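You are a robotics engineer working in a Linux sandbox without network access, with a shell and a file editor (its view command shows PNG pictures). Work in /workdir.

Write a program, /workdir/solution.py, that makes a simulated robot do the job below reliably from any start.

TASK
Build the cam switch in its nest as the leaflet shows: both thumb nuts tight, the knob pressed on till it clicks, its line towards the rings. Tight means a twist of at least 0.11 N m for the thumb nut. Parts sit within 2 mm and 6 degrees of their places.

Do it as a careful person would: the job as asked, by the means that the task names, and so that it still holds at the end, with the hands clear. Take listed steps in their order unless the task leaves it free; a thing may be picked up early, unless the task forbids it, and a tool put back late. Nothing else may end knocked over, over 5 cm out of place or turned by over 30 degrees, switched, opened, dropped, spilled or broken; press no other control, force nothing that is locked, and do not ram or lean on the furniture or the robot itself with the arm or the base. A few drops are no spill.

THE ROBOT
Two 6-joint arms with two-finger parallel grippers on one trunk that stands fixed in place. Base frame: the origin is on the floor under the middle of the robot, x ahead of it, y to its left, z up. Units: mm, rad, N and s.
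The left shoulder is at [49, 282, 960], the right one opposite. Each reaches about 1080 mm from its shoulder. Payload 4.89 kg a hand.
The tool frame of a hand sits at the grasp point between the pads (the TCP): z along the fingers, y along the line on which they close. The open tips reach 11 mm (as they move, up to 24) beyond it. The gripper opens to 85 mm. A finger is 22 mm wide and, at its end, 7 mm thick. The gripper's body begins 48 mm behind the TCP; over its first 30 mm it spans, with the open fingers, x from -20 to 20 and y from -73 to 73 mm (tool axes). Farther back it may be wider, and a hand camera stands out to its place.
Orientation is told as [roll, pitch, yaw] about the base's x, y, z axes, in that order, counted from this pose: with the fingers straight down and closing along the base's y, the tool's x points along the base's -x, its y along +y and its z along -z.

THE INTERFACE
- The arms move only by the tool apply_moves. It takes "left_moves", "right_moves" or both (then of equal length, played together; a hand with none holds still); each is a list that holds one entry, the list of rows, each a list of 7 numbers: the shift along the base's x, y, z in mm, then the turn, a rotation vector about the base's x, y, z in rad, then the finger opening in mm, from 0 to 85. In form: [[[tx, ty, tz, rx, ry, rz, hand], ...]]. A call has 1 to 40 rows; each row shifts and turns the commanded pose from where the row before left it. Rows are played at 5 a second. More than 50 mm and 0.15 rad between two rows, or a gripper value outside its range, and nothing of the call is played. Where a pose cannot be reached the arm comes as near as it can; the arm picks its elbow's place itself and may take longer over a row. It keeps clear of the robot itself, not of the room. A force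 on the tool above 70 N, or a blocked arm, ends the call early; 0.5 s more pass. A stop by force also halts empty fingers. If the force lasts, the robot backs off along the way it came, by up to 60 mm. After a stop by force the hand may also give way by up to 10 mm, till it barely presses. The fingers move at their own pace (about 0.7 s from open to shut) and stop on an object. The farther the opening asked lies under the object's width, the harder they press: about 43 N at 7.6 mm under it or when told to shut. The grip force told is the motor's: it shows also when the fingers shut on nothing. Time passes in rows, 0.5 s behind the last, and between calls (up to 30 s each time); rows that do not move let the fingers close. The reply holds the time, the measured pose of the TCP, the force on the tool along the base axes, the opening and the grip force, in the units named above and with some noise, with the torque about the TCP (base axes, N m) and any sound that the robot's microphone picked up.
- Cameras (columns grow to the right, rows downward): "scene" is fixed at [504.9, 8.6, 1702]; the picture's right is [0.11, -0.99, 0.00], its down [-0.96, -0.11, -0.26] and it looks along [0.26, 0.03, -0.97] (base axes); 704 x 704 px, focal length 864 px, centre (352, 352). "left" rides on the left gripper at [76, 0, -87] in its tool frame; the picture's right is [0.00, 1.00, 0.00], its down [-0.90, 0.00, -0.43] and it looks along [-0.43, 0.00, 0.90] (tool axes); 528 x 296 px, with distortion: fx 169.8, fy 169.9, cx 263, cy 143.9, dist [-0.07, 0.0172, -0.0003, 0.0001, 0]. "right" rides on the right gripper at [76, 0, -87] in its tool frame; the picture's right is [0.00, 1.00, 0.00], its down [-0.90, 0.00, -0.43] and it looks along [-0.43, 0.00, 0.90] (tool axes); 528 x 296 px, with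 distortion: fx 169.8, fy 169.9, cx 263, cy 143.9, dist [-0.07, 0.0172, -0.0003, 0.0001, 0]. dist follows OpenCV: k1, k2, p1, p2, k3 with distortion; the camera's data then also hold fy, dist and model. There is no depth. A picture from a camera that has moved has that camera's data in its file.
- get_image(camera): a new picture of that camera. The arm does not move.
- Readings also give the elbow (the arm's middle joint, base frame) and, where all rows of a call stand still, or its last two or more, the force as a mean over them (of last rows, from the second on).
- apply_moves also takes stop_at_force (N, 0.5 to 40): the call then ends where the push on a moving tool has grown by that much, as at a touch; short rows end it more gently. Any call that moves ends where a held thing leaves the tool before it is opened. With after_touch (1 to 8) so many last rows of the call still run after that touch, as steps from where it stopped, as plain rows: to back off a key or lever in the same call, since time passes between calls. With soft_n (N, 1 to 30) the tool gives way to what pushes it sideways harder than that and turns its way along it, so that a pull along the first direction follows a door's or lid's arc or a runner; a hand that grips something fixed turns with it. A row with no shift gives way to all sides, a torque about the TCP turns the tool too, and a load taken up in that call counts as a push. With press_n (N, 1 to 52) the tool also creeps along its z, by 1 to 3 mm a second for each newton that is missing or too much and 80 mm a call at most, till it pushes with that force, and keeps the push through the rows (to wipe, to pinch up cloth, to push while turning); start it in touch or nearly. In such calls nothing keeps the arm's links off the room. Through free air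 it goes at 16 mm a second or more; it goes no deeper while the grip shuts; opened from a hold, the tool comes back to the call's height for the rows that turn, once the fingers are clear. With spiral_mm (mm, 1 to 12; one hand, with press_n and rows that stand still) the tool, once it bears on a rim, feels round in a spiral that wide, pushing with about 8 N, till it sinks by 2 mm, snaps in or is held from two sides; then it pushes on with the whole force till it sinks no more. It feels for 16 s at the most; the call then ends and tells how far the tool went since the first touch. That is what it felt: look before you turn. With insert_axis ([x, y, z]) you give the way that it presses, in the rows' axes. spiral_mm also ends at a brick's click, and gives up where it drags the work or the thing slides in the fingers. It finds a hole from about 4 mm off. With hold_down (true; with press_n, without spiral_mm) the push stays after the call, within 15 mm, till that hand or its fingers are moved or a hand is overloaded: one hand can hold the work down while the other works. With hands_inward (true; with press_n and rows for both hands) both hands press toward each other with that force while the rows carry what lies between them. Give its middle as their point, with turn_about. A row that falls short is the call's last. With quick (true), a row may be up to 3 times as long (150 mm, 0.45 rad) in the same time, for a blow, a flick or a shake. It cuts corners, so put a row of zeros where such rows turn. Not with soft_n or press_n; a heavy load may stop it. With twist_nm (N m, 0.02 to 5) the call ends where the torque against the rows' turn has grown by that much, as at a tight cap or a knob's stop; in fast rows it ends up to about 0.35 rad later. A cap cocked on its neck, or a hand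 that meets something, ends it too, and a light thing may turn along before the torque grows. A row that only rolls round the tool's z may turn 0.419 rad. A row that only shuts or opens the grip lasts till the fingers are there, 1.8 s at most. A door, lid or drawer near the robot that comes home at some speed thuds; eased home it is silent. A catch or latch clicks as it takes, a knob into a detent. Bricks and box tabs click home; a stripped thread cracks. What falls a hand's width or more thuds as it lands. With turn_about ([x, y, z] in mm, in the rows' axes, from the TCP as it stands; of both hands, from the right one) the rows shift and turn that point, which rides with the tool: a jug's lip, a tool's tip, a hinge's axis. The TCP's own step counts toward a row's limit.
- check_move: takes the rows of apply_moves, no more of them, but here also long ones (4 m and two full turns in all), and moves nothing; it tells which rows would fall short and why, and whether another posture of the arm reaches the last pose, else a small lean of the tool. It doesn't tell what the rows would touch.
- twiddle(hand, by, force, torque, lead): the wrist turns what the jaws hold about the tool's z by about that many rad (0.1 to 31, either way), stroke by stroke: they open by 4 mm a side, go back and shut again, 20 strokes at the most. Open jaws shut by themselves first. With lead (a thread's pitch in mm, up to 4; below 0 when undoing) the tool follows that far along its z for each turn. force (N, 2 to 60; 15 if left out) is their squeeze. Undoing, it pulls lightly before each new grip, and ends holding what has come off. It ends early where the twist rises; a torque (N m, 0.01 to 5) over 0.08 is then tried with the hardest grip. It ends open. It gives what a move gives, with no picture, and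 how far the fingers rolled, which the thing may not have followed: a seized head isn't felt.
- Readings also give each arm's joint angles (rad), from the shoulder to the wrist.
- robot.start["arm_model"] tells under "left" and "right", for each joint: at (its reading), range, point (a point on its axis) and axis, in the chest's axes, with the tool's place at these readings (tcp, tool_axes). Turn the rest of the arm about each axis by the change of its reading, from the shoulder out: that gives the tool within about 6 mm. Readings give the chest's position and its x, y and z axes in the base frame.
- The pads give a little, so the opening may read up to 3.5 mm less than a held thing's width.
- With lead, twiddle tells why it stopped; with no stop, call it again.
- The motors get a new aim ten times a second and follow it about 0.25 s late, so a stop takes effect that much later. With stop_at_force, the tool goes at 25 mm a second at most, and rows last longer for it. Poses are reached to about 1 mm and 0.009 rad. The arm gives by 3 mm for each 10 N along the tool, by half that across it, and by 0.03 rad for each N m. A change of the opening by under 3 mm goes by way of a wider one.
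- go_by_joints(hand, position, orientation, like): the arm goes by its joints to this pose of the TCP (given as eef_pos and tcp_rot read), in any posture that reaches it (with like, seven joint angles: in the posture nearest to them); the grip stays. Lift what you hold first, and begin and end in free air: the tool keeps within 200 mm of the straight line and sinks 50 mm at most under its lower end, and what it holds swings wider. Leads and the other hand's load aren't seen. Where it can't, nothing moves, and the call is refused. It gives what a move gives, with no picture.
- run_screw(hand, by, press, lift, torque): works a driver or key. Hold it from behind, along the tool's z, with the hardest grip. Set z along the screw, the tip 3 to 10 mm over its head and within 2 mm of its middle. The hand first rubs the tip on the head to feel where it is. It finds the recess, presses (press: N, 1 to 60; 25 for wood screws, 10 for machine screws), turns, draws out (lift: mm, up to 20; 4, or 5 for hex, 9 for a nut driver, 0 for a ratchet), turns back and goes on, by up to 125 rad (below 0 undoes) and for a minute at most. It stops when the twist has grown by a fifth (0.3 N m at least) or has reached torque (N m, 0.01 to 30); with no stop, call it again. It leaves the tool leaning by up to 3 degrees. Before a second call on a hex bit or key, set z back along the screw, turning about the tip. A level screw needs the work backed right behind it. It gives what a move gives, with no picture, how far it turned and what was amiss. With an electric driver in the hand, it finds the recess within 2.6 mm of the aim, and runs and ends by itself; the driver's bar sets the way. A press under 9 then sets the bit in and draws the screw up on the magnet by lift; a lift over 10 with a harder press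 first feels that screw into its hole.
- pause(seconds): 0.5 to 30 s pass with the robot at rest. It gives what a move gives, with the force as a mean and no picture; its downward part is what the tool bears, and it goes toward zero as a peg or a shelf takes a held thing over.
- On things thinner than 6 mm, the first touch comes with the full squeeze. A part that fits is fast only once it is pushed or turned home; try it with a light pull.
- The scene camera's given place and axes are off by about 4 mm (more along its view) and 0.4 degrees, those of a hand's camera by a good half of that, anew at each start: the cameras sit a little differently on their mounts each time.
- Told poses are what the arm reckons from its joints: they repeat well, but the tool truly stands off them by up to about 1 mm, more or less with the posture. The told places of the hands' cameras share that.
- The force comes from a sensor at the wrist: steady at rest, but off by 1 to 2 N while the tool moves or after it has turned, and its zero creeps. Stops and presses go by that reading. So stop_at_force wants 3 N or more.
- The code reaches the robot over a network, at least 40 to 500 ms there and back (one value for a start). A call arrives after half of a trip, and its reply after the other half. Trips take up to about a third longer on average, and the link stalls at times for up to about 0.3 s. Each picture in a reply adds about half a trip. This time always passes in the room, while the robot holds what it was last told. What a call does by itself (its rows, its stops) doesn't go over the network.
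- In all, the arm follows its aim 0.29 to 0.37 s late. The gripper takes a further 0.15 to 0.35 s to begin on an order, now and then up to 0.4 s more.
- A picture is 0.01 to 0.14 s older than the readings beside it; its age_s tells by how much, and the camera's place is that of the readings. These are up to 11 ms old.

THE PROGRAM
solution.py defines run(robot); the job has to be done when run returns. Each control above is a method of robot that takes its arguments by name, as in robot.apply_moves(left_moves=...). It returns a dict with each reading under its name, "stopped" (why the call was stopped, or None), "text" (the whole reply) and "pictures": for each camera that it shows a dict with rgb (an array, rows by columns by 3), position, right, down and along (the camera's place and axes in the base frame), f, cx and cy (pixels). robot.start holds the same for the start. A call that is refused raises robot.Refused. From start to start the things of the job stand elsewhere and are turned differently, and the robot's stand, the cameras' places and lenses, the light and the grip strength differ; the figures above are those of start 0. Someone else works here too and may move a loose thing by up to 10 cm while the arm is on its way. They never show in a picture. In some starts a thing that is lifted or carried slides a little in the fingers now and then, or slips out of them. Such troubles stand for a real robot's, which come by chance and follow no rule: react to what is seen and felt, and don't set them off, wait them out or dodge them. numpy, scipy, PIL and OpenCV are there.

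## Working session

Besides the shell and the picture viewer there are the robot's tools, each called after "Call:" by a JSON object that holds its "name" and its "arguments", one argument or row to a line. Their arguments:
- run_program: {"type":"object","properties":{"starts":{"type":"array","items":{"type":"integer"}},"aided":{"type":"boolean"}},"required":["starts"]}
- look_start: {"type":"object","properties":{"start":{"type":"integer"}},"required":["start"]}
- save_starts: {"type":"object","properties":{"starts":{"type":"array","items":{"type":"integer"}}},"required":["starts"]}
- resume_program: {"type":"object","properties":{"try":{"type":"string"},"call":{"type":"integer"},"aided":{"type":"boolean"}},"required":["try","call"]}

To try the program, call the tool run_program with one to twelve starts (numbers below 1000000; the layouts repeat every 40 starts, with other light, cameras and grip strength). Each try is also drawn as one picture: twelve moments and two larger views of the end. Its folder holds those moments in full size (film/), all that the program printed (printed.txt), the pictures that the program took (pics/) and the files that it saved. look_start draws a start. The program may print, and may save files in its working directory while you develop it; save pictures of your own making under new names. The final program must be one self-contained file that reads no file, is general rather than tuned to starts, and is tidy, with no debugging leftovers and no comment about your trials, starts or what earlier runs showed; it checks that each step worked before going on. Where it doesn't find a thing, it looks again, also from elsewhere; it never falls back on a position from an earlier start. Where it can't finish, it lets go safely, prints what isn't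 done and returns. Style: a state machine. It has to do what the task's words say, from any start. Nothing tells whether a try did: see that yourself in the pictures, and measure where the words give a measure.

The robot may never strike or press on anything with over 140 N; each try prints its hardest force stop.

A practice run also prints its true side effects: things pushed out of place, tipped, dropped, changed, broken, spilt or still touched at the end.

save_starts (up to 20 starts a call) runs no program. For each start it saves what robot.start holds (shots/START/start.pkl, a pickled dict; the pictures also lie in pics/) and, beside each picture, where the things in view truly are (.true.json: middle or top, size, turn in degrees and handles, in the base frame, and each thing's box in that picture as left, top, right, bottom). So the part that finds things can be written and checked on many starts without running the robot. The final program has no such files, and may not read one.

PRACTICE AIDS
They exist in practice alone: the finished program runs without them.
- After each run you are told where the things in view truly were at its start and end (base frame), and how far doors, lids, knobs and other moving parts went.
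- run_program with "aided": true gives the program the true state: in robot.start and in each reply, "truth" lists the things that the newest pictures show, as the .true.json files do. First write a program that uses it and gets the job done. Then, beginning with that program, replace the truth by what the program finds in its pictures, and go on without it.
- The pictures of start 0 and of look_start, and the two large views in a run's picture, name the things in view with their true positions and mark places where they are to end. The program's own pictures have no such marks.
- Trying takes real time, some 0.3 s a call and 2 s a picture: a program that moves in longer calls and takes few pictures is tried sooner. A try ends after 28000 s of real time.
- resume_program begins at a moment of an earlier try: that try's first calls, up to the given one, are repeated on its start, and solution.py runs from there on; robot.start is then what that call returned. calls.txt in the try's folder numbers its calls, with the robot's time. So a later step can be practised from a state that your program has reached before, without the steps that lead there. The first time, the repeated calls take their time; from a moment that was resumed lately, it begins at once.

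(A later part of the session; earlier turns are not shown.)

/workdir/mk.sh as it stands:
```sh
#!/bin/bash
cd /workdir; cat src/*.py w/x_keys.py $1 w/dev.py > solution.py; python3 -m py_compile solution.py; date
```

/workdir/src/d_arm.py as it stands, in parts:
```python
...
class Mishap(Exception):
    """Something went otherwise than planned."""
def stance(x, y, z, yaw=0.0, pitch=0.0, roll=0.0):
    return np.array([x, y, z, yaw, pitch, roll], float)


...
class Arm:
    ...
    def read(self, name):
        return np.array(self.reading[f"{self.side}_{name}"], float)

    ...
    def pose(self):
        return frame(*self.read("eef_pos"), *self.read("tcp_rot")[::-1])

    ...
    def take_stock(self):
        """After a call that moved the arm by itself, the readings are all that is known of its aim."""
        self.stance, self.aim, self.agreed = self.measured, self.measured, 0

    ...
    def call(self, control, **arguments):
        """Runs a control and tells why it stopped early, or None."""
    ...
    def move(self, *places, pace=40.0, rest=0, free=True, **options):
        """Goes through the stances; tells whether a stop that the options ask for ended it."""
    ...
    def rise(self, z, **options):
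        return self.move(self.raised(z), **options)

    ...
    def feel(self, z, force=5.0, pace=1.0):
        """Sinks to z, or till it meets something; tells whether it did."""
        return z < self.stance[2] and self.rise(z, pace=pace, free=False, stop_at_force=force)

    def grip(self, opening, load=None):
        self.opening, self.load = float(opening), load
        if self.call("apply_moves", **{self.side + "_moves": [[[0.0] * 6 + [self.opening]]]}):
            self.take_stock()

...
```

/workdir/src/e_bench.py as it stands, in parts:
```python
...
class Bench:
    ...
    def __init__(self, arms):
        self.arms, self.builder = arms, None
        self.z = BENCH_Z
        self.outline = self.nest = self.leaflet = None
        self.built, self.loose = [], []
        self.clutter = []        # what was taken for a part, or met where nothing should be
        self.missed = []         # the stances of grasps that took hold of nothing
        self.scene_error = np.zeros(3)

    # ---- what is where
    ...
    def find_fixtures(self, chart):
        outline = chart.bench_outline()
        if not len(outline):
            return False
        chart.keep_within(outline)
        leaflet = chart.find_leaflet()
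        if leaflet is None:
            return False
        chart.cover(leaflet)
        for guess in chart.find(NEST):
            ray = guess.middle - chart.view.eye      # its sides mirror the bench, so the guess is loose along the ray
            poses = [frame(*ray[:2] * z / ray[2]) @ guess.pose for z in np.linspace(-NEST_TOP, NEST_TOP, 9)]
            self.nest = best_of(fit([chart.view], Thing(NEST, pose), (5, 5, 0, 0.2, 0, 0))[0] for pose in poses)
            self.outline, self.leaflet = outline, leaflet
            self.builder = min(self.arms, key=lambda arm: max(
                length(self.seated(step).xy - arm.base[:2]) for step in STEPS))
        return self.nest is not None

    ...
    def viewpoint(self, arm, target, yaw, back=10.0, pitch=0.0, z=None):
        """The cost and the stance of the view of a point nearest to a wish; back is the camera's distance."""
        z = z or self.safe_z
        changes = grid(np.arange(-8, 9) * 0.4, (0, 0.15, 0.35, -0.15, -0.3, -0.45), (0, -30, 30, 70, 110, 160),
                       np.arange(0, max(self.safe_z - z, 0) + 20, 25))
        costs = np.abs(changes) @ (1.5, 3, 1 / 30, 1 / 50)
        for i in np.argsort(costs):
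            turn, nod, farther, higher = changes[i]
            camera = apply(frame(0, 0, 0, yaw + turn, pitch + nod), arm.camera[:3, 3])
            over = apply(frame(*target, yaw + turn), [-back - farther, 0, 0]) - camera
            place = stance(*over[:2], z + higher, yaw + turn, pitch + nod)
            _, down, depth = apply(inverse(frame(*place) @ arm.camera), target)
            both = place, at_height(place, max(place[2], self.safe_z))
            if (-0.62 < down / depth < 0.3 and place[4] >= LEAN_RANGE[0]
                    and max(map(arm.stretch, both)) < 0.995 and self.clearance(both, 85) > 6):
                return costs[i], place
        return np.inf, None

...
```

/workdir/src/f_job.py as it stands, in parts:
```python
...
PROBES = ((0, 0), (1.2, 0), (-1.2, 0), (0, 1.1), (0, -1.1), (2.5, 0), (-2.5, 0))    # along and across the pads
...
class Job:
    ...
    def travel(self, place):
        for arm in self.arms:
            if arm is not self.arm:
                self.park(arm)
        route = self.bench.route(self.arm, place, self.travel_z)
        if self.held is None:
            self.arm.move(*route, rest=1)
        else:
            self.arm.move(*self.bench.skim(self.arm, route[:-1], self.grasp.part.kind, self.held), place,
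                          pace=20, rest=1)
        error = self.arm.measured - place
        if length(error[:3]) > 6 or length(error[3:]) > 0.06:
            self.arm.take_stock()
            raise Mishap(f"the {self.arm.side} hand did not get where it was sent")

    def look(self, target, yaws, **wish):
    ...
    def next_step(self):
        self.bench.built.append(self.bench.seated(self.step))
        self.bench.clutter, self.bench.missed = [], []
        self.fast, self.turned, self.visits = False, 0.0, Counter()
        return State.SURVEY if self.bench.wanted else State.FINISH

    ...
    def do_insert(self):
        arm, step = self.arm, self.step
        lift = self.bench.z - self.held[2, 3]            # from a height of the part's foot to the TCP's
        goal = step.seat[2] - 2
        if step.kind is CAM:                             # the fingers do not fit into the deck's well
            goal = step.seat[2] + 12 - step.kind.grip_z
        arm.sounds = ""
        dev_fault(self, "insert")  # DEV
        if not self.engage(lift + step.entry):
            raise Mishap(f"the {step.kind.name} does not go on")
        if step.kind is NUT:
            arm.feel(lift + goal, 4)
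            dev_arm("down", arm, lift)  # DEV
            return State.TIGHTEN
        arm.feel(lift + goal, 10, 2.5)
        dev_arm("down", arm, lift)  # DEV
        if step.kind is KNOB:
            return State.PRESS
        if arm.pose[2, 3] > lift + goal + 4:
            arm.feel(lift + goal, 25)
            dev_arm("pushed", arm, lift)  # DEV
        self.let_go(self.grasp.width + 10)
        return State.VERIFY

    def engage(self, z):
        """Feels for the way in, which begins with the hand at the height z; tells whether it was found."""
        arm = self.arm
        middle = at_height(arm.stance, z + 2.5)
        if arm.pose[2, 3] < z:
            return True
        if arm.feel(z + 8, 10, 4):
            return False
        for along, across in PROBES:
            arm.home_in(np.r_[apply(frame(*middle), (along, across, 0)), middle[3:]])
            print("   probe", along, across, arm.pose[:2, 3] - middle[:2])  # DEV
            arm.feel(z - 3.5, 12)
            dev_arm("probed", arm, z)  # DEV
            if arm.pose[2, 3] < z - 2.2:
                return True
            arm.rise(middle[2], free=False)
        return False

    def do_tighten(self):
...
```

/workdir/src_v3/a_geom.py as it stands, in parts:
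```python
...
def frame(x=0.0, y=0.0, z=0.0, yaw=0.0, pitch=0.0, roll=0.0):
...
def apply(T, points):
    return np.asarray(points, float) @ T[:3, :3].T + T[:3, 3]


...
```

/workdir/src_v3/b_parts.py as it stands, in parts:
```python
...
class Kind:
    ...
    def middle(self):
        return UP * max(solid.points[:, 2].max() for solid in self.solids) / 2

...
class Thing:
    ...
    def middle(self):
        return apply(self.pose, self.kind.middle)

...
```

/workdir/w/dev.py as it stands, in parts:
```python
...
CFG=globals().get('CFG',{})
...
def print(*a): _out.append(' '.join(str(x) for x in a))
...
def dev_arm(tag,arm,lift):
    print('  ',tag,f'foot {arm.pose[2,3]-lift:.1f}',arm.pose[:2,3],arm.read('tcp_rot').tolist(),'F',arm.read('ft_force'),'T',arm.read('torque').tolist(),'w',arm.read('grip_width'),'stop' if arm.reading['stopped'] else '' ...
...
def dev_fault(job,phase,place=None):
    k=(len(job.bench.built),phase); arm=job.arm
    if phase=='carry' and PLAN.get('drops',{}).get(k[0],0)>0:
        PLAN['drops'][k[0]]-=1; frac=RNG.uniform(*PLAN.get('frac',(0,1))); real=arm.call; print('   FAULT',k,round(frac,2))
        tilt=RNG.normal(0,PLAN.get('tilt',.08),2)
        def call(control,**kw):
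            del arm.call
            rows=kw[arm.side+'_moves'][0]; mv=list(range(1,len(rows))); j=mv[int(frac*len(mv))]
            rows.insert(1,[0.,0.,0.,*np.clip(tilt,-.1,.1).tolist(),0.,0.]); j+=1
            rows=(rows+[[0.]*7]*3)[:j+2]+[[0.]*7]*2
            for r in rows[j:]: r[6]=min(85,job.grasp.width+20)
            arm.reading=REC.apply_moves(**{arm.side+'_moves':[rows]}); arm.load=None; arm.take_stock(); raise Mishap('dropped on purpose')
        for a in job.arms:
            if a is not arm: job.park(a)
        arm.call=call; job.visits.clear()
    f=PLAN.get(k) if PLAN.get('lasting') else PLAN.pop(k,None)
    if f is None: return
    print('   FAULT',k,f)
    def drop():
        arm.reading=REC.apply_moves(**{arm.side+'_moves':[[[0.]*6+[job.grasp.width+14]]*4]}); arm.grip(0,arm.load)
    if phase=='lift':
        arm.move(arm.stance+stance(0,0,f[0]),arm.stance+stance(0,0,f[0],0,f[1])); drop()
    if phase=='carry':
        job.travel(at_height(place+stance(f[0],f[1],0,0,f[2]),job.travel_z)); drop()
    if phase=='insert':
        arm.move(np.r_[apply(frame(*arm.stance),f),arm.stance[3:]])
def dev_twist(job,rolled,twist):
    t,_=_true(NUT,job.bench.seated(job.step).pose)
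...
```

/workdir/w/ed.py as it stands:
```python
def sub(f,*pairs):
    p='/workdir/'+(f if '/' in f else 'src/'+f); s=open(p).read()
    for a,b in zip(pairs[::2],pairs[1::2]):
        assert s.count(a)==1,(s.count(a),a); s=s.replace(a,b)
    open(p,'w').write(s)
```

```bash
cd /workdir && grep -c "probe [^0]\|probe 0 [^0]" runs/*/dev.txt | grep -v ":0" ; cat > w/t_pull.py <<'E'
import pickle,numpy as np,glob,re,os
for f in sorted(glob.glob('runs/*/dev.txt')):
    if not re.search(r'probe ([^0]|0 [^0])',open(f).read()) or not os.path.exists(f.replace('dev.txt','log.pkl')): continue
    L=pickle.load(open(f.replace('dev.txt','log.pkl'),'rb'))
    for i in range(1,len(L)-1):
        n,k,r=L[i]
        if k.get('stop_at_force')==12 and L[i+1][0]=='apply_moves' and 'stop_at_force' not in L[i+1][1]:
            s='left' if 'left_moves' in k else 'right'
            if np.array(k[s+'_moves'][0])[:,2].sum()>0: continue
            print(f.split('/')[1],i,[L[j][2][s+'_ft_force'][2] for j in (i-1,i,i+1)],[L[j][2][s+'_eef_pos'][2] for j in (i-1,i,i+1)])
E
python3 w/t_pull.py
```

```text
runs/014_start1/dev.txt:10
runs/014_start13/dev.txt:10
runs/014_start15/dev.txt:6
runs/014_start16/dev.txt:4
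runs/014_start8/dev.txt:20
runs/015_start4/dev.txt:84
runs/015_start59/dev.txt:2
runs/019_start89/dev.txt:2
runs/019_start90/dev.txt:1
runs/026_start23/dev.txt:6
014_start1 61 [-0.7, 5.5, -1.4] [771.3, 768.8, 770.4]
014_start1 66 [-1.7, 5.2, -0.6] [770.8, 768.9, 770.3]
014_start1 71 [-0.5, 5.8, -0.7] [771.3, 768.9, 770.2]
014_start1 76 [-1.2, 6.3, -0.9] [770.9, 768.9, 770.3]
014_start1 81 [-1.5, 7.1, -0.1] [771.6, 768.7, 770.3]
014_start1 86 [-0.8, 5.7, -1.1] [771.4, 768.9, 770.7]
014_start1 190 [0.8, 7.0, -1.1] [838.9, 836.6, 838.6]
014_start1 195 [-0.7, 8.2, 0.1] [838.8, 836.8, 838.5]
014_start1 430 [-0.7, 2.9, 0.2] [838.6, 834.3, 838.4]
014_start1 435 [0.0, 6.2, 0.8] [838.2, 835.4, 838.4]
014_start13 61 [-0.8, 4.3, -1.4] [770.7, 768.8, 770.5]
014_start13 66 [-1.3, 5.2, -1.3] [770.9, 768.9, 770.8]
014_start13 218 [-0.8, 6.8, -0.7] [838.8, 836.7, 838.7]
014_start13 223 [0.5, 7.1, 0.0] [838.3, 836.8, 838.5]
014_start13 228 [0.3, 3.5, -1.2] [838.8, 835.0, 838.6]
014_start13 233 [-0.6, 7.5, -0.2] [839.0, 836.8, 838.6]
014_start13 238 [0.0, 8.0, 0.0] [838.8, 836.6, 838.8]
014_start13 243 [0.7, 6.9, -0.3] [838.9, 836.7, 838.2]
014_start13 471 [0.1, 5.2, -0.1] [838.7, 836.0, 838.8]
014_start13 476 [0.7, 4.9, -0.2] [838.7, 835.6, 838.7]
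014_start15 75 [-1.1, 5.9, -0.9] [770.3, 768.3, 770.6]
014_start15 80 [-0.9, 5.5, -1.1] [770.2, 768.3, 769.9]
014_start15 209 [0.5, 7.1, 0.3] [838.0, 836.0, 837.9]
014_start15 214 [-0.5, 7.9, 0.0] [837.5, 835.9, 836.8]
014_start15 472 [-0.1, 7.2, -0.3] [839.9, 838.1, 839.0]
014_start15 477 [-0.2, 6.9, -0.1] [839.8, 838.1, 838.9]
014_start16 51 [-0.2, 5.2, -1.1] [771.8, 769.1, 772.2]
014_start16 56 [-0.9, 5.7, -1.5] [772.2, 769.4, 772.2]
014_start16 160 [0.2, 7.2, -0.2] [839.1, 836.5, 838.7]
014_start16 165 [-0.3, 8.0, -0.1] [838.7, 836.8, 838.7]
014_start8 38 [-1.1, 5.5, -1.1] [772.2, 769.1, 771.9]
014_start8 43 [-0.4, 5.4, -1.0] [771.7, 769.0, 771.7]
014_start8 98 [-0.1, 3.2, -0.2] [840.1, 835.3, 839.6]
014_start8 103 [0.2, 4.7, -0.1] [839.7, 837.2, 839.1]
014_start8 108 [-0.2, 5.3, -0.4] [839.2, 837.1, 839.0]
014_start8 113 [0.2, 5.0, -0.7] [839.4, 837.1, 839.3]
014_start8 167 [0.5, 6.9, -0.5] [838.9, 836.7, 838.6]
014_start8 172 [0.0, 6.5, -0.4] [838.4, 836.8, 838.4]
014_start8 177 [-0.2, 3.9, -0.2] [838.7, 834.9, 838.8]
014_start8 182 [-0.2, 7.3, 0.0] [838.8, 836.6, 838.5]
014_start8 187 [0.1, 6.8, -0.1] [838.7, 836.7, 838.5]
014_start8 192 [-0.1, 7.2, -0.3] [838.3, 836.5, 838.4]
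014_start8 329 [-0.1, 2.3, -0.7] [840.0, 835.0, 839.1]
014_start8 334 [0.2, 1.2, -0.6] [840.0, 835.1, 839.8]
014_start8 339 [-0.2, 2.3, -0.5] [839.5, 835.2, 840.2]
014_start8 344 [-0.3, 1.8, -0.1] [840.1, 835.2, 840.2]
014_start8 349 [-0.4, 1.4, 0.0] [840.0, 835.1, 840.0]
014_start8 354 [-0.1, 4.0, -0.6] [840.2, 836.5, 840.3]
014_start8 359 [-0.3, 3.9, -0.1] [840.5, 836.3, 840.4]
014_start8 524 [-0.4, 5.0, -0.5] [838.8, 836.0, 838.3]
014_start8 529 [0.2, 4.7, -0.6] [838.7, 835.9, 838.9]
015_start4 92 [0.3, 7.4, -0.7] [837.9, 836.0, 838.1]
015_start4 96 [-0.7, 8.5, 0.2] [838.2, 836.3, 838.0]
015_start4 101 [0.1, 8.2, -0.3] [837.9, 836.0, 838.3]
015_start4 105 [-0.6, 8.7, 0.3] [838.2, 836.1, 838.1]
015_start4 108 [0.2, 7.8, 0.4] [838.1, 836.0, 838.0]
015_start4 115 [-0.3, 8.1, 0.3] [838.1, 836.2, 837.9]
015_start4 118 [0.1, 8.0, 0.3] [837.8, 835.9, 837.9]
015_start4 140 [0.6, 8.2, -0.2] [838.1, 836.1, 838.0]
015_start4 143 [-0.4, 8.7, -0.1] [838.2, 836.1, 837.9]
015_start4 146 [-0.4, 9.1, 0.7] [837.8, 836.1, 837.9]
015_start4 149 [0.6, 8.3, 0.6] [838.3, 836.2, 838.1]
015_start4 152 [0.1, 8.3, -0.2] [837.9, 836.2, 838.0]
015_start4 155 [-0.5, 8.3, -0.2] [837.9, 836.1, 837.8]
015_start4 162 [0.2, 8.3, -0.4] [837.8, 836.0, 837.9]
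015_start4 184 [0.1, 8.4, 0.1] [838.6, 836.2, 838.0]
015_start4 187 [0.0, 8.6, 0.3] [838.7, 836.2, 838.1]
015_start4 194 [1.1, 7.2, -1.6] [838.2, 836.3, 838.0]
015_start4 198 [-1.1, 8.8, 0.4] [838.3, 836.2, 837.9]
015_start4 204 [-0.5, 8.7, 0.5] [839.0, 836.1, 838.1]
015_start4 207 [0.7, 6.3, -0.2] [838.5, 836.2, 837.9]
015_start4 210 [-0.7, 7.6, 0.5] [838.9, 836.2, 838.2]
015_start4 232 [0.5, 7.9, -0.6] [838.4, 836.2, 838.2]
015_start4 235 [-1.0, 8.8, 0.5] [838.1, 836.4, 838.1]
015_start4 238 [0.5, 8.3, 0.1] [837.9, 836.1, 838.0]
015_start4 241 [-0.2, 8.4, -0.2] [838.3, 836.1, 838.0]
015_start4 246 [0.1, 8.3, -0.3] [838.2, 836.0, 838.1]
015_start4 249 [-0.5, 8.2, 0.0] [838.1, 836.2, 838.0]
015_start4 256 [-0.2, 8.8, 0.2] [837.8, 836.2, 838.1]
015_start4 278 [-0.4, 8.6, 0.2] [838.6, 836.1, 837.8]
015_start4 281 [-0.1, 8.2, -0.3] [838.0, 835.9, 837.8]
015_start4 284 [0.2, 8.5, -0.7] [838.0, 835.8, 837.7]
015_start4 288 [-0.1, 8.4, 0.5] [838.3, 836.2, 837.9]
015_start4 291 [0.2, 8.3, 0.0] [837.9, 836.1, 837.9]
015_start4 294 [0.7, 7.3, -0.8] [838.3, 836.0, 838.0]
015_start4 301 [-0.7, 7.9, 0.2] [837.4, 836.0, 838.0]
015_start4 327 [-0.4, 8.0, -0.1] [838.3, 836.1, 837.7]
015_start4 330 [-0.6, 9.3, 0.7] [838.1, 836.1, 837.9]
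015_start4 337 [0.3, 9.0, 0.1] [838.1, 836.2, 837.9]
015_start4 340 [0.5, 7.9, 0.2] [838.3, 836.2, 837.9]
015_start4 343 [-0.4, 8.5, 0.4] [838.1, 836.2, 838.0]
015_start4 346 [0.7, 8.0, -0.7] [838.3, 836.2, 837.8]
015_start4 349 [0.1, 7.7, -1.5] [837.8, 836.1, 837.9]
015_start4 375 [-0.2, 8.7, 0.2] [838.6, 836.2, 838.3]
015_start4 380 [0.1, 8.5, 0.1] [838.2, 836.2, 838.0]
015_start4 387 [-0.2, 7.9, -0.5] [838.2, 836.5, 838.0]
015_start4 390 [-0.3, 7.2, -0.3] [838.4, 836.4, 838.1]
015_start4 397 [0.4, 7.4, -0.3] [838.2, 836.3, 838.3]
015_start4 401 [-0.4, 9.2, -0.2] [838.2, 836.1, 838.2]
015_start4 405 [-0.4, 8.5, 0.1] [838.0, 836.2, 838.0]
015_start4 431 [0.7, 6.0, -0.4] [838.8, 836.7, 838.6]
015_start4 435 [0.1, 5.8, -0.1] [838.7, 836.6, 839.2]
015_start4 442 [-0.7, 6.8, -0.3] [839.4, 836.8, 838.3]
015_start4 449 [0.3, 6.1, -0.2] [839.2, 836.6, 838.5]
015_start4 453 [0.4, 5.5, -0.7] [838.7, 836.6, 838.5]
015_start4 458 [-0.6, 6.6, -0.2] [839.2, 836.6, 838.5]
015_start4 461 [-0.1, 6.4, 0.1] [838.3, 836.8, 838.4]
015_start4 486 [-1.0, 8.5, 0.3] [839.8, 836.9, 838.8]
015_start4 493 [-0.3, 8.7, 0.1] [839.0, 836.9, 838.8]
015_start4 496 [0.9, 8.0, -0.1] [839.0, 837.2, 838.9]
015_start4 499 [-0.8, 5.5, -0.5] [839.2, 836.9, 838.8]
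015_start4 502 [-0.2, 8.7, 0.0] [839.1, 836.9, 838.9]
015_start4 509 [-0.1, 8.2, 0.6] [838.9, 836.9, 838.9]
015_start4 516 [0.1, 6.4, -0.5] [839.1, 836.9, 838.8]
015_start4 540 [-0.6, 8.6, 0.3] [839.0, 836.5, 838.4]
015_start4 543 [0.0, 8.8, -0.1] [838.3, 836.5, 838.2]
015_start4 546 [0.5, 8.0, -0.9] [838.3, 836.5, 838.2]
015_start4 551 [-0.5, 8.0, 0.3] [838.5, 836.5, 838.4]
015_start4 554 [0.3, 7.9, -1.2] [838.5, 836.4, 838.2]
015_start4 557 [-0.5, 7.5, -0.3] [838.3, 836.4, 838.3]
015_start4 560 [-0.7, 8.6, -0.2] [838.9, 836.3, 838.5]
015_start4 586 [-0.6, 6.8, -0.9] [838.7, 836.2, 838.3]
015_start4 589 [0.0, 6.8, -0.4] [838.1, 836.2, 839.1]
015_start4 596 [-0.4, 5.8, 0.1] [838.9, 836.3, 837.9]
015_start4 603 [0.5, 5.9, -0.7] [838.2, 836.4, 838.4]
015_start4 606 [-0.9, 6.9, 0.4] [838.3, 836.2, 838.2]
015_start4 613 [0.4, 6.2, 0.1] [838.8, 836.4, 838.2]
015_start4 620 [-0.6, 6.4, 0.7] [839.0, 836.2, 838.0]
015_start4 645 [0.7, 8.2, -0.6] [838.4, 836.3, 838.1]
015_start4 648 [0.0, 7.9, 0.0] [838.4, 836.4, 838.2]
015_start4 655 [-0.7, 8.1, -0.4] [838.4, 836.4, 838.4]
015_start4 661 [-0.7, 8.5, 0.6] [838.5, 836.3, 838.2]
015_start4 668 [0.2, 8.1, -0.2] [838.3, 836.3, 838.5]
015_start4 671 [0.0, 8.2, -0.2] [838.9, 836.2, 838.4]
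015_start4 674 [1.0, 7.7, -1.1] [838.8, 836.5, 838.5]
015_start4 700 [-0.5, 6.5, 0.1] [839.4, 836.5, 838.4]
015_start4 707 [0.7, 5.4, -0.6] [838.8, 836.5, 838.2]
015_start4 710 [-0.6, 6.1, -0.1] [838.6, 836.6, 838.1]
015_start4 714 [0.9, 5.9, -0.7] [838.6, 836.5, 838.2]
015_start4 717 [-0.3, 6.5, -0.3] [838.5, 836.6, 838.7]
015_start4 720 [-0.9, 6.4, -0.2] [839.1, 836.6, 838.4]
015_start4 723 [1.0, 6.1, -0.4] [838.3, 836.5, 838.4]
015_start4 745 [-0.1, 8.3, -0.3] [839.3, 836.4, 838.4]
015_start4 748 [-0.7, 8.4, 0.6] [838.6, 836.6, 838.5]
015_start4 755 [0.0, 7.9, -0.2] [838.6, 836.4, 838.5]
015_start4 758 [-0.3, 8.4, 0.2] [838.8, 836.5, 838.4]
015_start4 765 [0.4, 8.0, -0.4] [838.6, 836.6, 838.5]
015_start4 768 [-0.3, 8.2, -0.6] [838.6, 836.6, 838.6]
015_start4 771 [0.0, 7.7, 0.6] [838.5, 836.4, 838.5]
015_start59 64 [-0.9, 2.9, -0.9] [770.7, 766.6, 770.6]
015_start59 71 [-0.5, 3.1, -1.0] [770.8, 767.0, 770.6]
019_start89 39 [-1.4, 3.6, -0.7] [770.8, 767.4, 770.4]
019_start89 46 [-1.0, 5.9, -0.9] [770.6, 768.7, 770.1]
019_start90 158 [-0.8, -0.2, -0.9] [832.8, 827.2, 832.4]
026_start23 286 [0.1, 2.7, -2.7] [839.2, 834.5, 838.4]
026_start23 289 [-2.2, 10.0, -1.0] [838.9, 838.0, 838.2]
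026_start23 292 [-2.1, 8.9, -1.6] [838.6, 838.4, 838.5]
026_start23 295 [-1.8, 9.1, 0.5] [838.7, 838.6, 838.7]
026_start23 298 [-1.7, 8.9, -2.0] [838.8, 838.5, 838.5]
026_start23 302 [-0.6, 9.2, 0.7] [839.0, 838.8, 838.9]
026_start23 305 [-1.2, 9.0, -1.8] [838.3, 838.2, 838.4]
```

```bash
cd /workdir && cat > w/t_sl.py <<'E'
import glob,re,numpy as np,collections
D=collections.defaultdict(list)
for f in sorted(glob.glob('runs/0[12]*/dev.txt')):
    if int(f[5:8])<13: continue
    for m in re.finditer(r'INSPECT step (\d+).*\n(?:.*FAULT.*\n)?   held \[.*?\] slide (\S+) score (\S+) w (\S+)(?: true-est in hand \[(.*?)\] tilt (\d+))?',open(f).read()):
        t=np.array(m[5].split(),float) if m[5] else [np.nan]*3
        D[int(m[1])].append((float(m[2]),float(m[3]),*t))
        if abs(float(m[2]))>1.6 or np.abs(t).max()>1.6: print(f[5:-8],m[1],m[2],m[3],t,m[6])
for k in sorted(D):
    a=np.array(D[k]); print(k,len(a),'slide',a[:,0].mean().round(2),a[:,0].std().round(2),'true',np.nanmean(a[:,2:],0).round(2),np.nanstd(a[:,2:],0).round(2))
E
python3 w/t_sl.py
```

```text
013_start1 8 1.7 0.69 [-0.27 -0.14  0.39] 0
013_start1 9 2.0 0.68 [-0.07 -0.81  0.5 ] 0
013_start11 3 7.0 0.86 [ 0.33 -0.18 -7.  ] 1
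013_start11 8 5.1 0.59 [ 0.61  0.26 -4.2 ] 2
013_start11 8 2.6 0.70 [-0.8  0.4 -0.1] 0
013_start11 9 1.8 0.73 [-0.09 -0.25  0.5 ] 0
013_start12 3 6.8 0.95 [ 0.58  1.01 -7.1 ] 1
013_start12 8 1.8 0.39 [-1.   -0.07 -1.3 ] 0
013_start12 10 4.1 0.76 [-0.03  0.07 -3.7 ] 1
013_start19 4 2.4 0.92 [-1.36  0.24  0.5 ] 0
013_start19 9 1.7 0.70 [0.59 0.25 0.3 ] 2
013_start19 10 0.8 0.73 [ 0.54 -0.74 -1.9 ] 0
013_start2 10 4.0 0.79 [-0.48 -0.2  -4.6 ] 0
013_start2 10 -1.9 0.74 [ 0.69  0.25 -0.2 ] 0
013_start7 5 4.2 0.98 [ 0.07  0.42 -4.  ] 2
013_start7 7 4.2 0.95 [ 0.04 -0.14 -4.2 ] 1
014_start1 9 1.8 0.67 [-0.31  0.32 -0.2 ] 1
014_start8 9 4.1 0.50 [-0.03  0.85 -0.1 ] 1
014_start8 9 6.6 0.58 [ 1.18  0.23 -0.5 ] 0
015_start16 2 -2.1 0.89 [-0.35  0.28  1.4 ] 0
015_start46 4 -2.5 0.91 [-0.19 -0.31  1.1 ] 0
015_start49 3 6.0 0.90 [-0.8  0.4 -4.3] 1
015_start49 8 2.2 0.49 [-0.09 -0.1   0.3 ] 0
015_start49 9 2.0 0.35 [-0.35 -0.6   1.3 ] 0
015_start54 8 5.1 0.75 [-0.03 -0.76  0.2 ] 0
015_start54 10 -2.0 0.74 [ 0.73  0.44 -0.1 ] 0
015_start59 2 -1.7 0.85 [-1.34  0.17  1.  ] 0
019_start83 3 6.0 0.84 [nan, nan, nan] None
019_start83 8 2.4 0.36 [nan, nan, nan] None
019_start83 8 1.9 0.47 [nan, nan, nan] None
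019_start83 9 2.1 0.47 [nan, nan, nan] None
019_start88 8 7.1 0.50 [nan, nan, nan] None
019_start89 8 2.8 0.69 [nan, nan, nan] None
019_start89 9 2.9 0.53 [nan, nan, nan] None
019_start92 6 -1.8 0.94 [nan, nan, nan] None
019_start97 9 2.5 0.58 [nan, nan, nan] None
019_start98 8 1.7 0.56 [nan, nan, nan] None
019_start98 9 5.2 0.53 [nan, nan, nan] None
026_start123 8 5.1 0.58 [0.38 0.11 0.4 ] 0
026_start123 8 2.2 0.67 [-0.24  0.   -0.4 ] 0
026_start123 9 2.3 0.53 [-0.09 -0.35  0.2 ] 0
026_start212 8 1.7 0.53 [-0.37 -0.13 -0.1 ] 0
026_start218 6 0.4 0.94 [ 0.46  0.54 -2.  ] 0
026_start225 3 3.2 0.92 [ 0.61  0.   -3.8 ] 0
026_start244 1 7.3 0.88 [ 0.19  0.15 -7.9 ] 2
026_start250 9 1.7 0.64 [-0.13 -0.59  0.4 ] 0
026_start29 8 2.8 0.61 [-0.56  0.17 -0.2 ] 0
026_start29 9 1.8 0.47 [-0.31  0.71 -0.3 ] 0
026_start50 8 1.8 0.65 [-0.08 -0.11  0.2 ] 0
026_start50 9 1.7 0.49 [-0.89 -0.18 -0.01] 0
0 54 slide 0.38 0.58 true [-0.02  0.01  0.09] [0.52 0.39 0.41]
1 54 slide 0.04 1.14 true [-0.14  0.15 -0.35] [0.58 0.46 1.28]
2 66 slide -0.53 0.61 true [-0.14  0.05  0.11] [0.52 0.39 0.5 ]
3 57 slide 0.31 1.8 true [-0.02  0.11 -0.73] [0.41 0.4  1.65]
4 51 slide -0.48 0.73 true [-0.11 -0.02 -0.03] [0.54 0.42 0.54]
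5 51 slide 0.03 0.81 true [ 0.1   0.21 -0.39] [0.34 0.4  0.75]
6 50 slide -0.5 0.62 true [-0.05  0.05  0.05] [0.55 0.33 0.55]
7 51 slide -0.23 0.75 true [ 0.11  0.08 -0.34] [0.47 0.37 0.75]
8 58 slide 1.27 1.44 true [-0.01  0.07 -0.1 ] [0.51 0.32 0.76]
9 52 slide 1.14 1.32 true [ 0.04 -0.04  0.  ] [0.58 0.44 0.48]
10 46 slide -0.27 1.19 true [ 0.08  0.08 -0.41] [0.53 0.38 1.04]
```

```bash
cd /workdir && cat > w/t_pull.py <<'E'
import pickle,numpy as np
np.set_printoptions(suppress=True,precision=2,linewidth=200)
L=pickle.load(open('runs/026_start23/log.pkl','rb'))
for i in range(309,325):
    n,k,r=L[i]
    if n!='apply_moves': print(i,n); continue
    s='left' if 'left_moves' in k else 'right'
    rows=np.array(k[s+'_moves'][0])
    print(i,s,len(rows),rows[:,:6].sum(0),r[s+'_eef_pos'],r[s+'_tcp_rot'],r[s+'_ft_force'],r[s+'_joint angles'],(r['stopped'] or '')[:60])
print(L[316][2]['text'])
E
python3 w/t_pull.py; grep -c "did not get where" runs/*/dev.txt runs/020*/printed.txt | grep -v ":0"; tail -5 runs/026_start23/dev.txt | cut -c1-200
```

```text
309 left 12 [ -1.41  88.77 -87.3   -0.    -0.     0.11] [796.8, 206.6, 786.1] [-0.003, -0.005, -0.677] [-0.2, 2.7, 0.9] [0.105, 0.862, 0.0, 1.271, 2.135, 1.564, -0.572] stopped in row 12 (left hand): the held thing left the tool;
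310 left 1 [0. 0. 0. 0. 0. 0.] [797.8, 208.4, 789.9] [-0.005, -0.007, -0.677] [0.0, 8.9, 7.3] [0.101, 0.859, 0.0, 1.267, 2.128, 1.562, -0.576] 
311 left 3 [ 0.   0.  72.9  0.   0.   0. ] [797.0, 205.9, 859.9] [-0.004, -0.007, -0.677] [-0.4, 0.4, 0.6] [0.105, 0.775, 0.0, 1.222, 2.0, 1.564, -0.571] 
312 left 15 [-367.    264.28  120.1     0.01    0.01    0.68] [430.0, 469.4, 980.0] [-0.002, -0.002, -0.003] [0.4, -1.0, 1.1] [-0.501, -0.274, 0.0, 2.231, 1.957, 1.569, -0.506] 
313 right 5 [-99.98 113.47  -0.04   0.     0.     0.  ] [329.5, -357.2, 979.9] [0.0, -0.002, -0.002] [1.1, -0.3, 0.6] [-0.276, -0.6, 0.0, 2.4, 1.801, 1.571, -0.276] 
314 get_image
315 right 7 [ 100.1  -113.45    0.02    0.      0.      0.  ] [430.6, -470.9, 979.7] [0.0, 0.0, -0.002] [0.0, 0.0, 0.0] [-0.504, -0.272, 0.0, 2.229, 1.957, 1.571, -0.503] 
316 left 28 [ 360.93 -280.37 -197.82   -0.24   -0.05   -2.73] [793.3, 187.0, 795.0] [0.042, -0.337, -2.744] [-1.8, -2.7, 25.3] [0.072, 0.986, 0.0, 0.958, 1.662, 1.382, -2.691] 
317 left 1 [0. 0. 0. 0. 0. 0.] [793.3, 187.1, 795.0] [0.044, -0.335, -2.745] [-1.8, -2.8, 25.2] [0.072, 0.986, 0.0, 0.962, 1.663, 1.382, -2.693] 
318 left 3 [ 0.   0.  67.8  0.   0.   0. ] [790.6, 189.2, 850.2] [0.002, -0.347, -2.726] [-0.4, 1.2, -1.2] [0.077, 0.944, 0.0, 0.887, 1.524, 1.407, -2.674] 
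319 left 28 [-360.6   280.98  129.8     0.2     0.05    2.73] [430.5, 469.3, 980.0] [0.002, -0.003, 0.0] [0.6, -0.2, 1.2] [-0.499, -0.274, 0.0, 2.231, 1.962, 1.571, -0.499] 
320 right 5 [-100.12  113.51    0.06    0.      0.      0.  ] [330.3, -357.3, 980.0] [0.0, -0.002, -0.002] [0.7, -0.1, 0.1] [-0.276, -0.599, 0.0, 2.398, 1.801, 1.571, -0.276] 
321 get_image
322 right 7 [  99.94 -113.43    0.      0.      0.      0.  ] [430.2, -470.4, 980.4] [0.0, 0.0, 0.0] [0.4, 0.2, 0.0] [-0.503, -0.274, 0.0, 2.229, 1.955, 1.569, -0.503] 
323 left 28 [ 385.56 -218.25 -197.82   -0.25   -0.06   -2.65] [819.5, 252.0, 788.9] [0.019, -0.351, -2.653] [3.9, 2.2, 13.0] [-0.012, 1.031, 0.0, 0.881, 1.609, 1.395, -2.688] 
324 left 1 [0. 0. 0. 0. 0. 0.] [819.4, 252.0, 788.9] [0.019, -0.349, -2.651] [3.4, 2.1, 12.3] [-0.01, 1.031, 0.0, 0.883, 1.609, 1.395, -2.686] 
time: 694.1
left_eef_pos: [793.3, 187.0, 795.0]
left_tcp_rot: [0.042, -0.337, -2.744]
left_ft_force: [-1.8, -2.7, 25.3]
left_torque: [-1.12, -0.67, 0.1]
left_grip_width: 86.1
left_gripper_force: 0.1
left_joint angles: [0.072, 0.986, 0.0, 0.958, 1.662, 1.382, -2.691]
left_elbow: [412.9, 387.0, 1193.9]
right_eef_pos: [429.9, -471.0, 980.2]
right_tcp_rot: [0.002, -0.002, -0.002]
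right_ft_force: [0.5, -0.4, 0.6]
right_torque: [0.06, 0.09, -0.02]
right_grip_width: 85.2
right_gripper_force: 0.1
right_joint angles: [-0.504, -0.272, 0.0, 2.229, 1.957, 1.569, -0.503]
right_elbow: [-37.1, -359.1, 1369.1]
left joints allow a turn about the tool's z of: [0.349, -5.585]
chest position: [-0.4, -0.0, 960.1]
chest axes: [[1.0, 0.0, 0.0007], [0.0, 1.0, 0.0002], [-0.0007, -0.0002, 1.0]]
runs/012_start1/dev.txt:1
runs/012_start13/dev.txt:1
runs/012_start19/dev.txt:1
runs/012_start4/dev.txt:1
runs/012_start6/dev.txt:1
runs/014_start15/dev.txt:13
runs/026_start23/dev.txt:16
SURVEY step 8 call 518 t=1284.9
   loose odd [('thumb nut', [807.0, 222.0], 0.47, False, [816.0, 260.0, 737.0])] missing {}
FINISH step 8 call 521 t=1293.6
Not done; still to be fitted: thumb nut, thumb nut, knob.
wall {'apply_moves': 1174, 'get_image': 188} cpu 61 calls 523 Not done; still to be fitted: thumb nut, thumb nut, knob.
```

```bash
cd /workdir && cp -r src src_v4 && cat > w/e1.py <<'E'
import sys; sys.path.insert(0,'w')
from ed import sub
sub('f_job.py','''            return False
        for along, across in PROBES:
''','''            return False
        weight = arm.weigh()
        for along, across in PROBES:
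''','''            arm.feel(z - 3.5, 12)
            dev_arm("probed", arm, z)  # DEV
            if arm.pose[2, 3] < z - 2.2:
                return True
            arm.rise(middle[2], free=False)
        return False
''','''            for push, sunk in ((3.5, 2.2), (7.0, 2.0)):
                arm.feel(z - push, 12)
                dev_arm("probed", arm, z)  # DEV
                if arm.pose[2, 3] < z - sunk:
                    return True
            arm.rise(arm.pose[2, 3] + 3.2, free=False)
            pull = arm.weigh() - weight
            dev_arm(f"pull {pull:.1f} of {weight:.1f}", arm, z)  # DEV
            if pull > 1.0:                               # it has caught, and the stack would come up with it
                return True
        return False
''','''            self.arm.take_stock()
            raise Mishap(f"the {self.arm.side} hand did not get''','''            self.arm.take_stock()
            self.bench.wary = True
            raise Mishap(f"the {self.arm.side} hand did not get''',
'''        self.bench.clutter, self.bench.missed = [], []
''','''        self.bench.clutter, self.bench.missed, self.bench.wary = [], [], False
''')
sub('e_bench.py','''        self.scene_error = np.zeros(3)
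''','''        self.wary = False        # a hand has met something unseen, so it keeps high for pictures
        self.scene_error = np.zeros(3)
''','''        z = z or self.safe_z
''','''        z = self.safe_z if z is None or self.wary else z
''')
sub('d_arm.py','''    def grip(self, opening, load=None):
''','''    def weigh(self):
        """What the hand bears, but for the sensor's zero."""
        self.call("pause", seconds=1.0)
        return -self.read("ft_force")[2]

    def grip(self, opening, load=None):
''')
sub('w/dev.py','''        arm.move(np.r_[apply(frame(*arm.stance),f),arm.stance[3:]])
''','''        arm.move(np.r_[apply(frame(*arm.stance),f[:3]),arm.stance[3:]])
        if len(f)>3: job.held[2,3]+=f[3]
''')
sub('f_job.py','''        arm.sounds = ""
        dev_fault(self, "insert")  # DEV
''','''        arm.sounds = ""
''','''        arm, step = self.arm, self.step
        lift =''','''        arm, step = self.arm, self.step
        dev_fault(self, "insert")  # DEV
        lift =''')
E
python3 w/e1.py; cat > w/x_i.py <<'E'
CFG['all']={'calls':3000}
CFG[0]={(0,'insert'):(1.6,0,0),(1,'insert'):(0,1.3,0),(2,'insert'):(1.4,0,0),(3,'insert'):(0,0,0,4),(4,'insert'):(0,0,0,4),(7,'insert'):(1.5,0,0),(8,'insert'):(0,0,0,4),(9,'insert'):(1.3,0,0),(10,'insert'):(1.4,0,0)}
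CFG[3]={(0,'insert'):(0,0,0,4),(1,'insert'):(1.5,0,0),(2,'insert'):(0,1.2,0),(5,'insert'):(0,0,0,7),(6,'insert'):(0,0,0,7),(8,'insert'):(-1.4,0,0),(9,'insert'):(0,0,0,7),(10,'insert'):(0,0,0,4)}
CFG[6]={(0,'insert'):(0,1.5,0),(2,'insert'):(-1.8,0,0),(4,'insert'):(0,-1.5,0),(8,'insert'):(0,1.3,0),(9,'insert'):(0,0,0,3),(10,'insert'):(0,1.2,0)}
CFG[9]={(0,'insert'):(2.5,0,0),(3,'insert'):(2.2,0,0),(8,'insert'):(1.8,0,0),(9,'insert'):(0,-1.3,0),(10,'insert'):(-2,0,0)}
CFG[10]={(0,'insert'):(-1.3,0,0),(6,'insert'):(1.1,0,0),(8,'insert'):(1.1,0.5,0),(9,'insert'):(-2.4,0,0)}
CFG[14]={(1,'insert'):(-1.2,0,0),(8,'insert'):(0.8,0,0,4),(9,'insert'):(1.5,0,0,4)}
CFG[17]={(7,'insert'):(0,-1.4,0),(8,'insert'):(1.5,0,0),(9,'insert'):(-1.0,-0.8,0)}
E
./mk.sh w/x_i.py; grep -n "pause" w/*.py | head -3; python3 - <<'E'
import pickle,glob
for f in sorted(glob.glob('/workdir/runs/00*/calls.txt')):
    s=open(f).read()
    if 'pause' in s: print(f)
E
```

```text
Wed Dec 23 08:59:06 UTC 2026
w/e1.py:41:        self.call("pause", seconds=1.0)
/workdir/runs/003_start0/calls.txt
```

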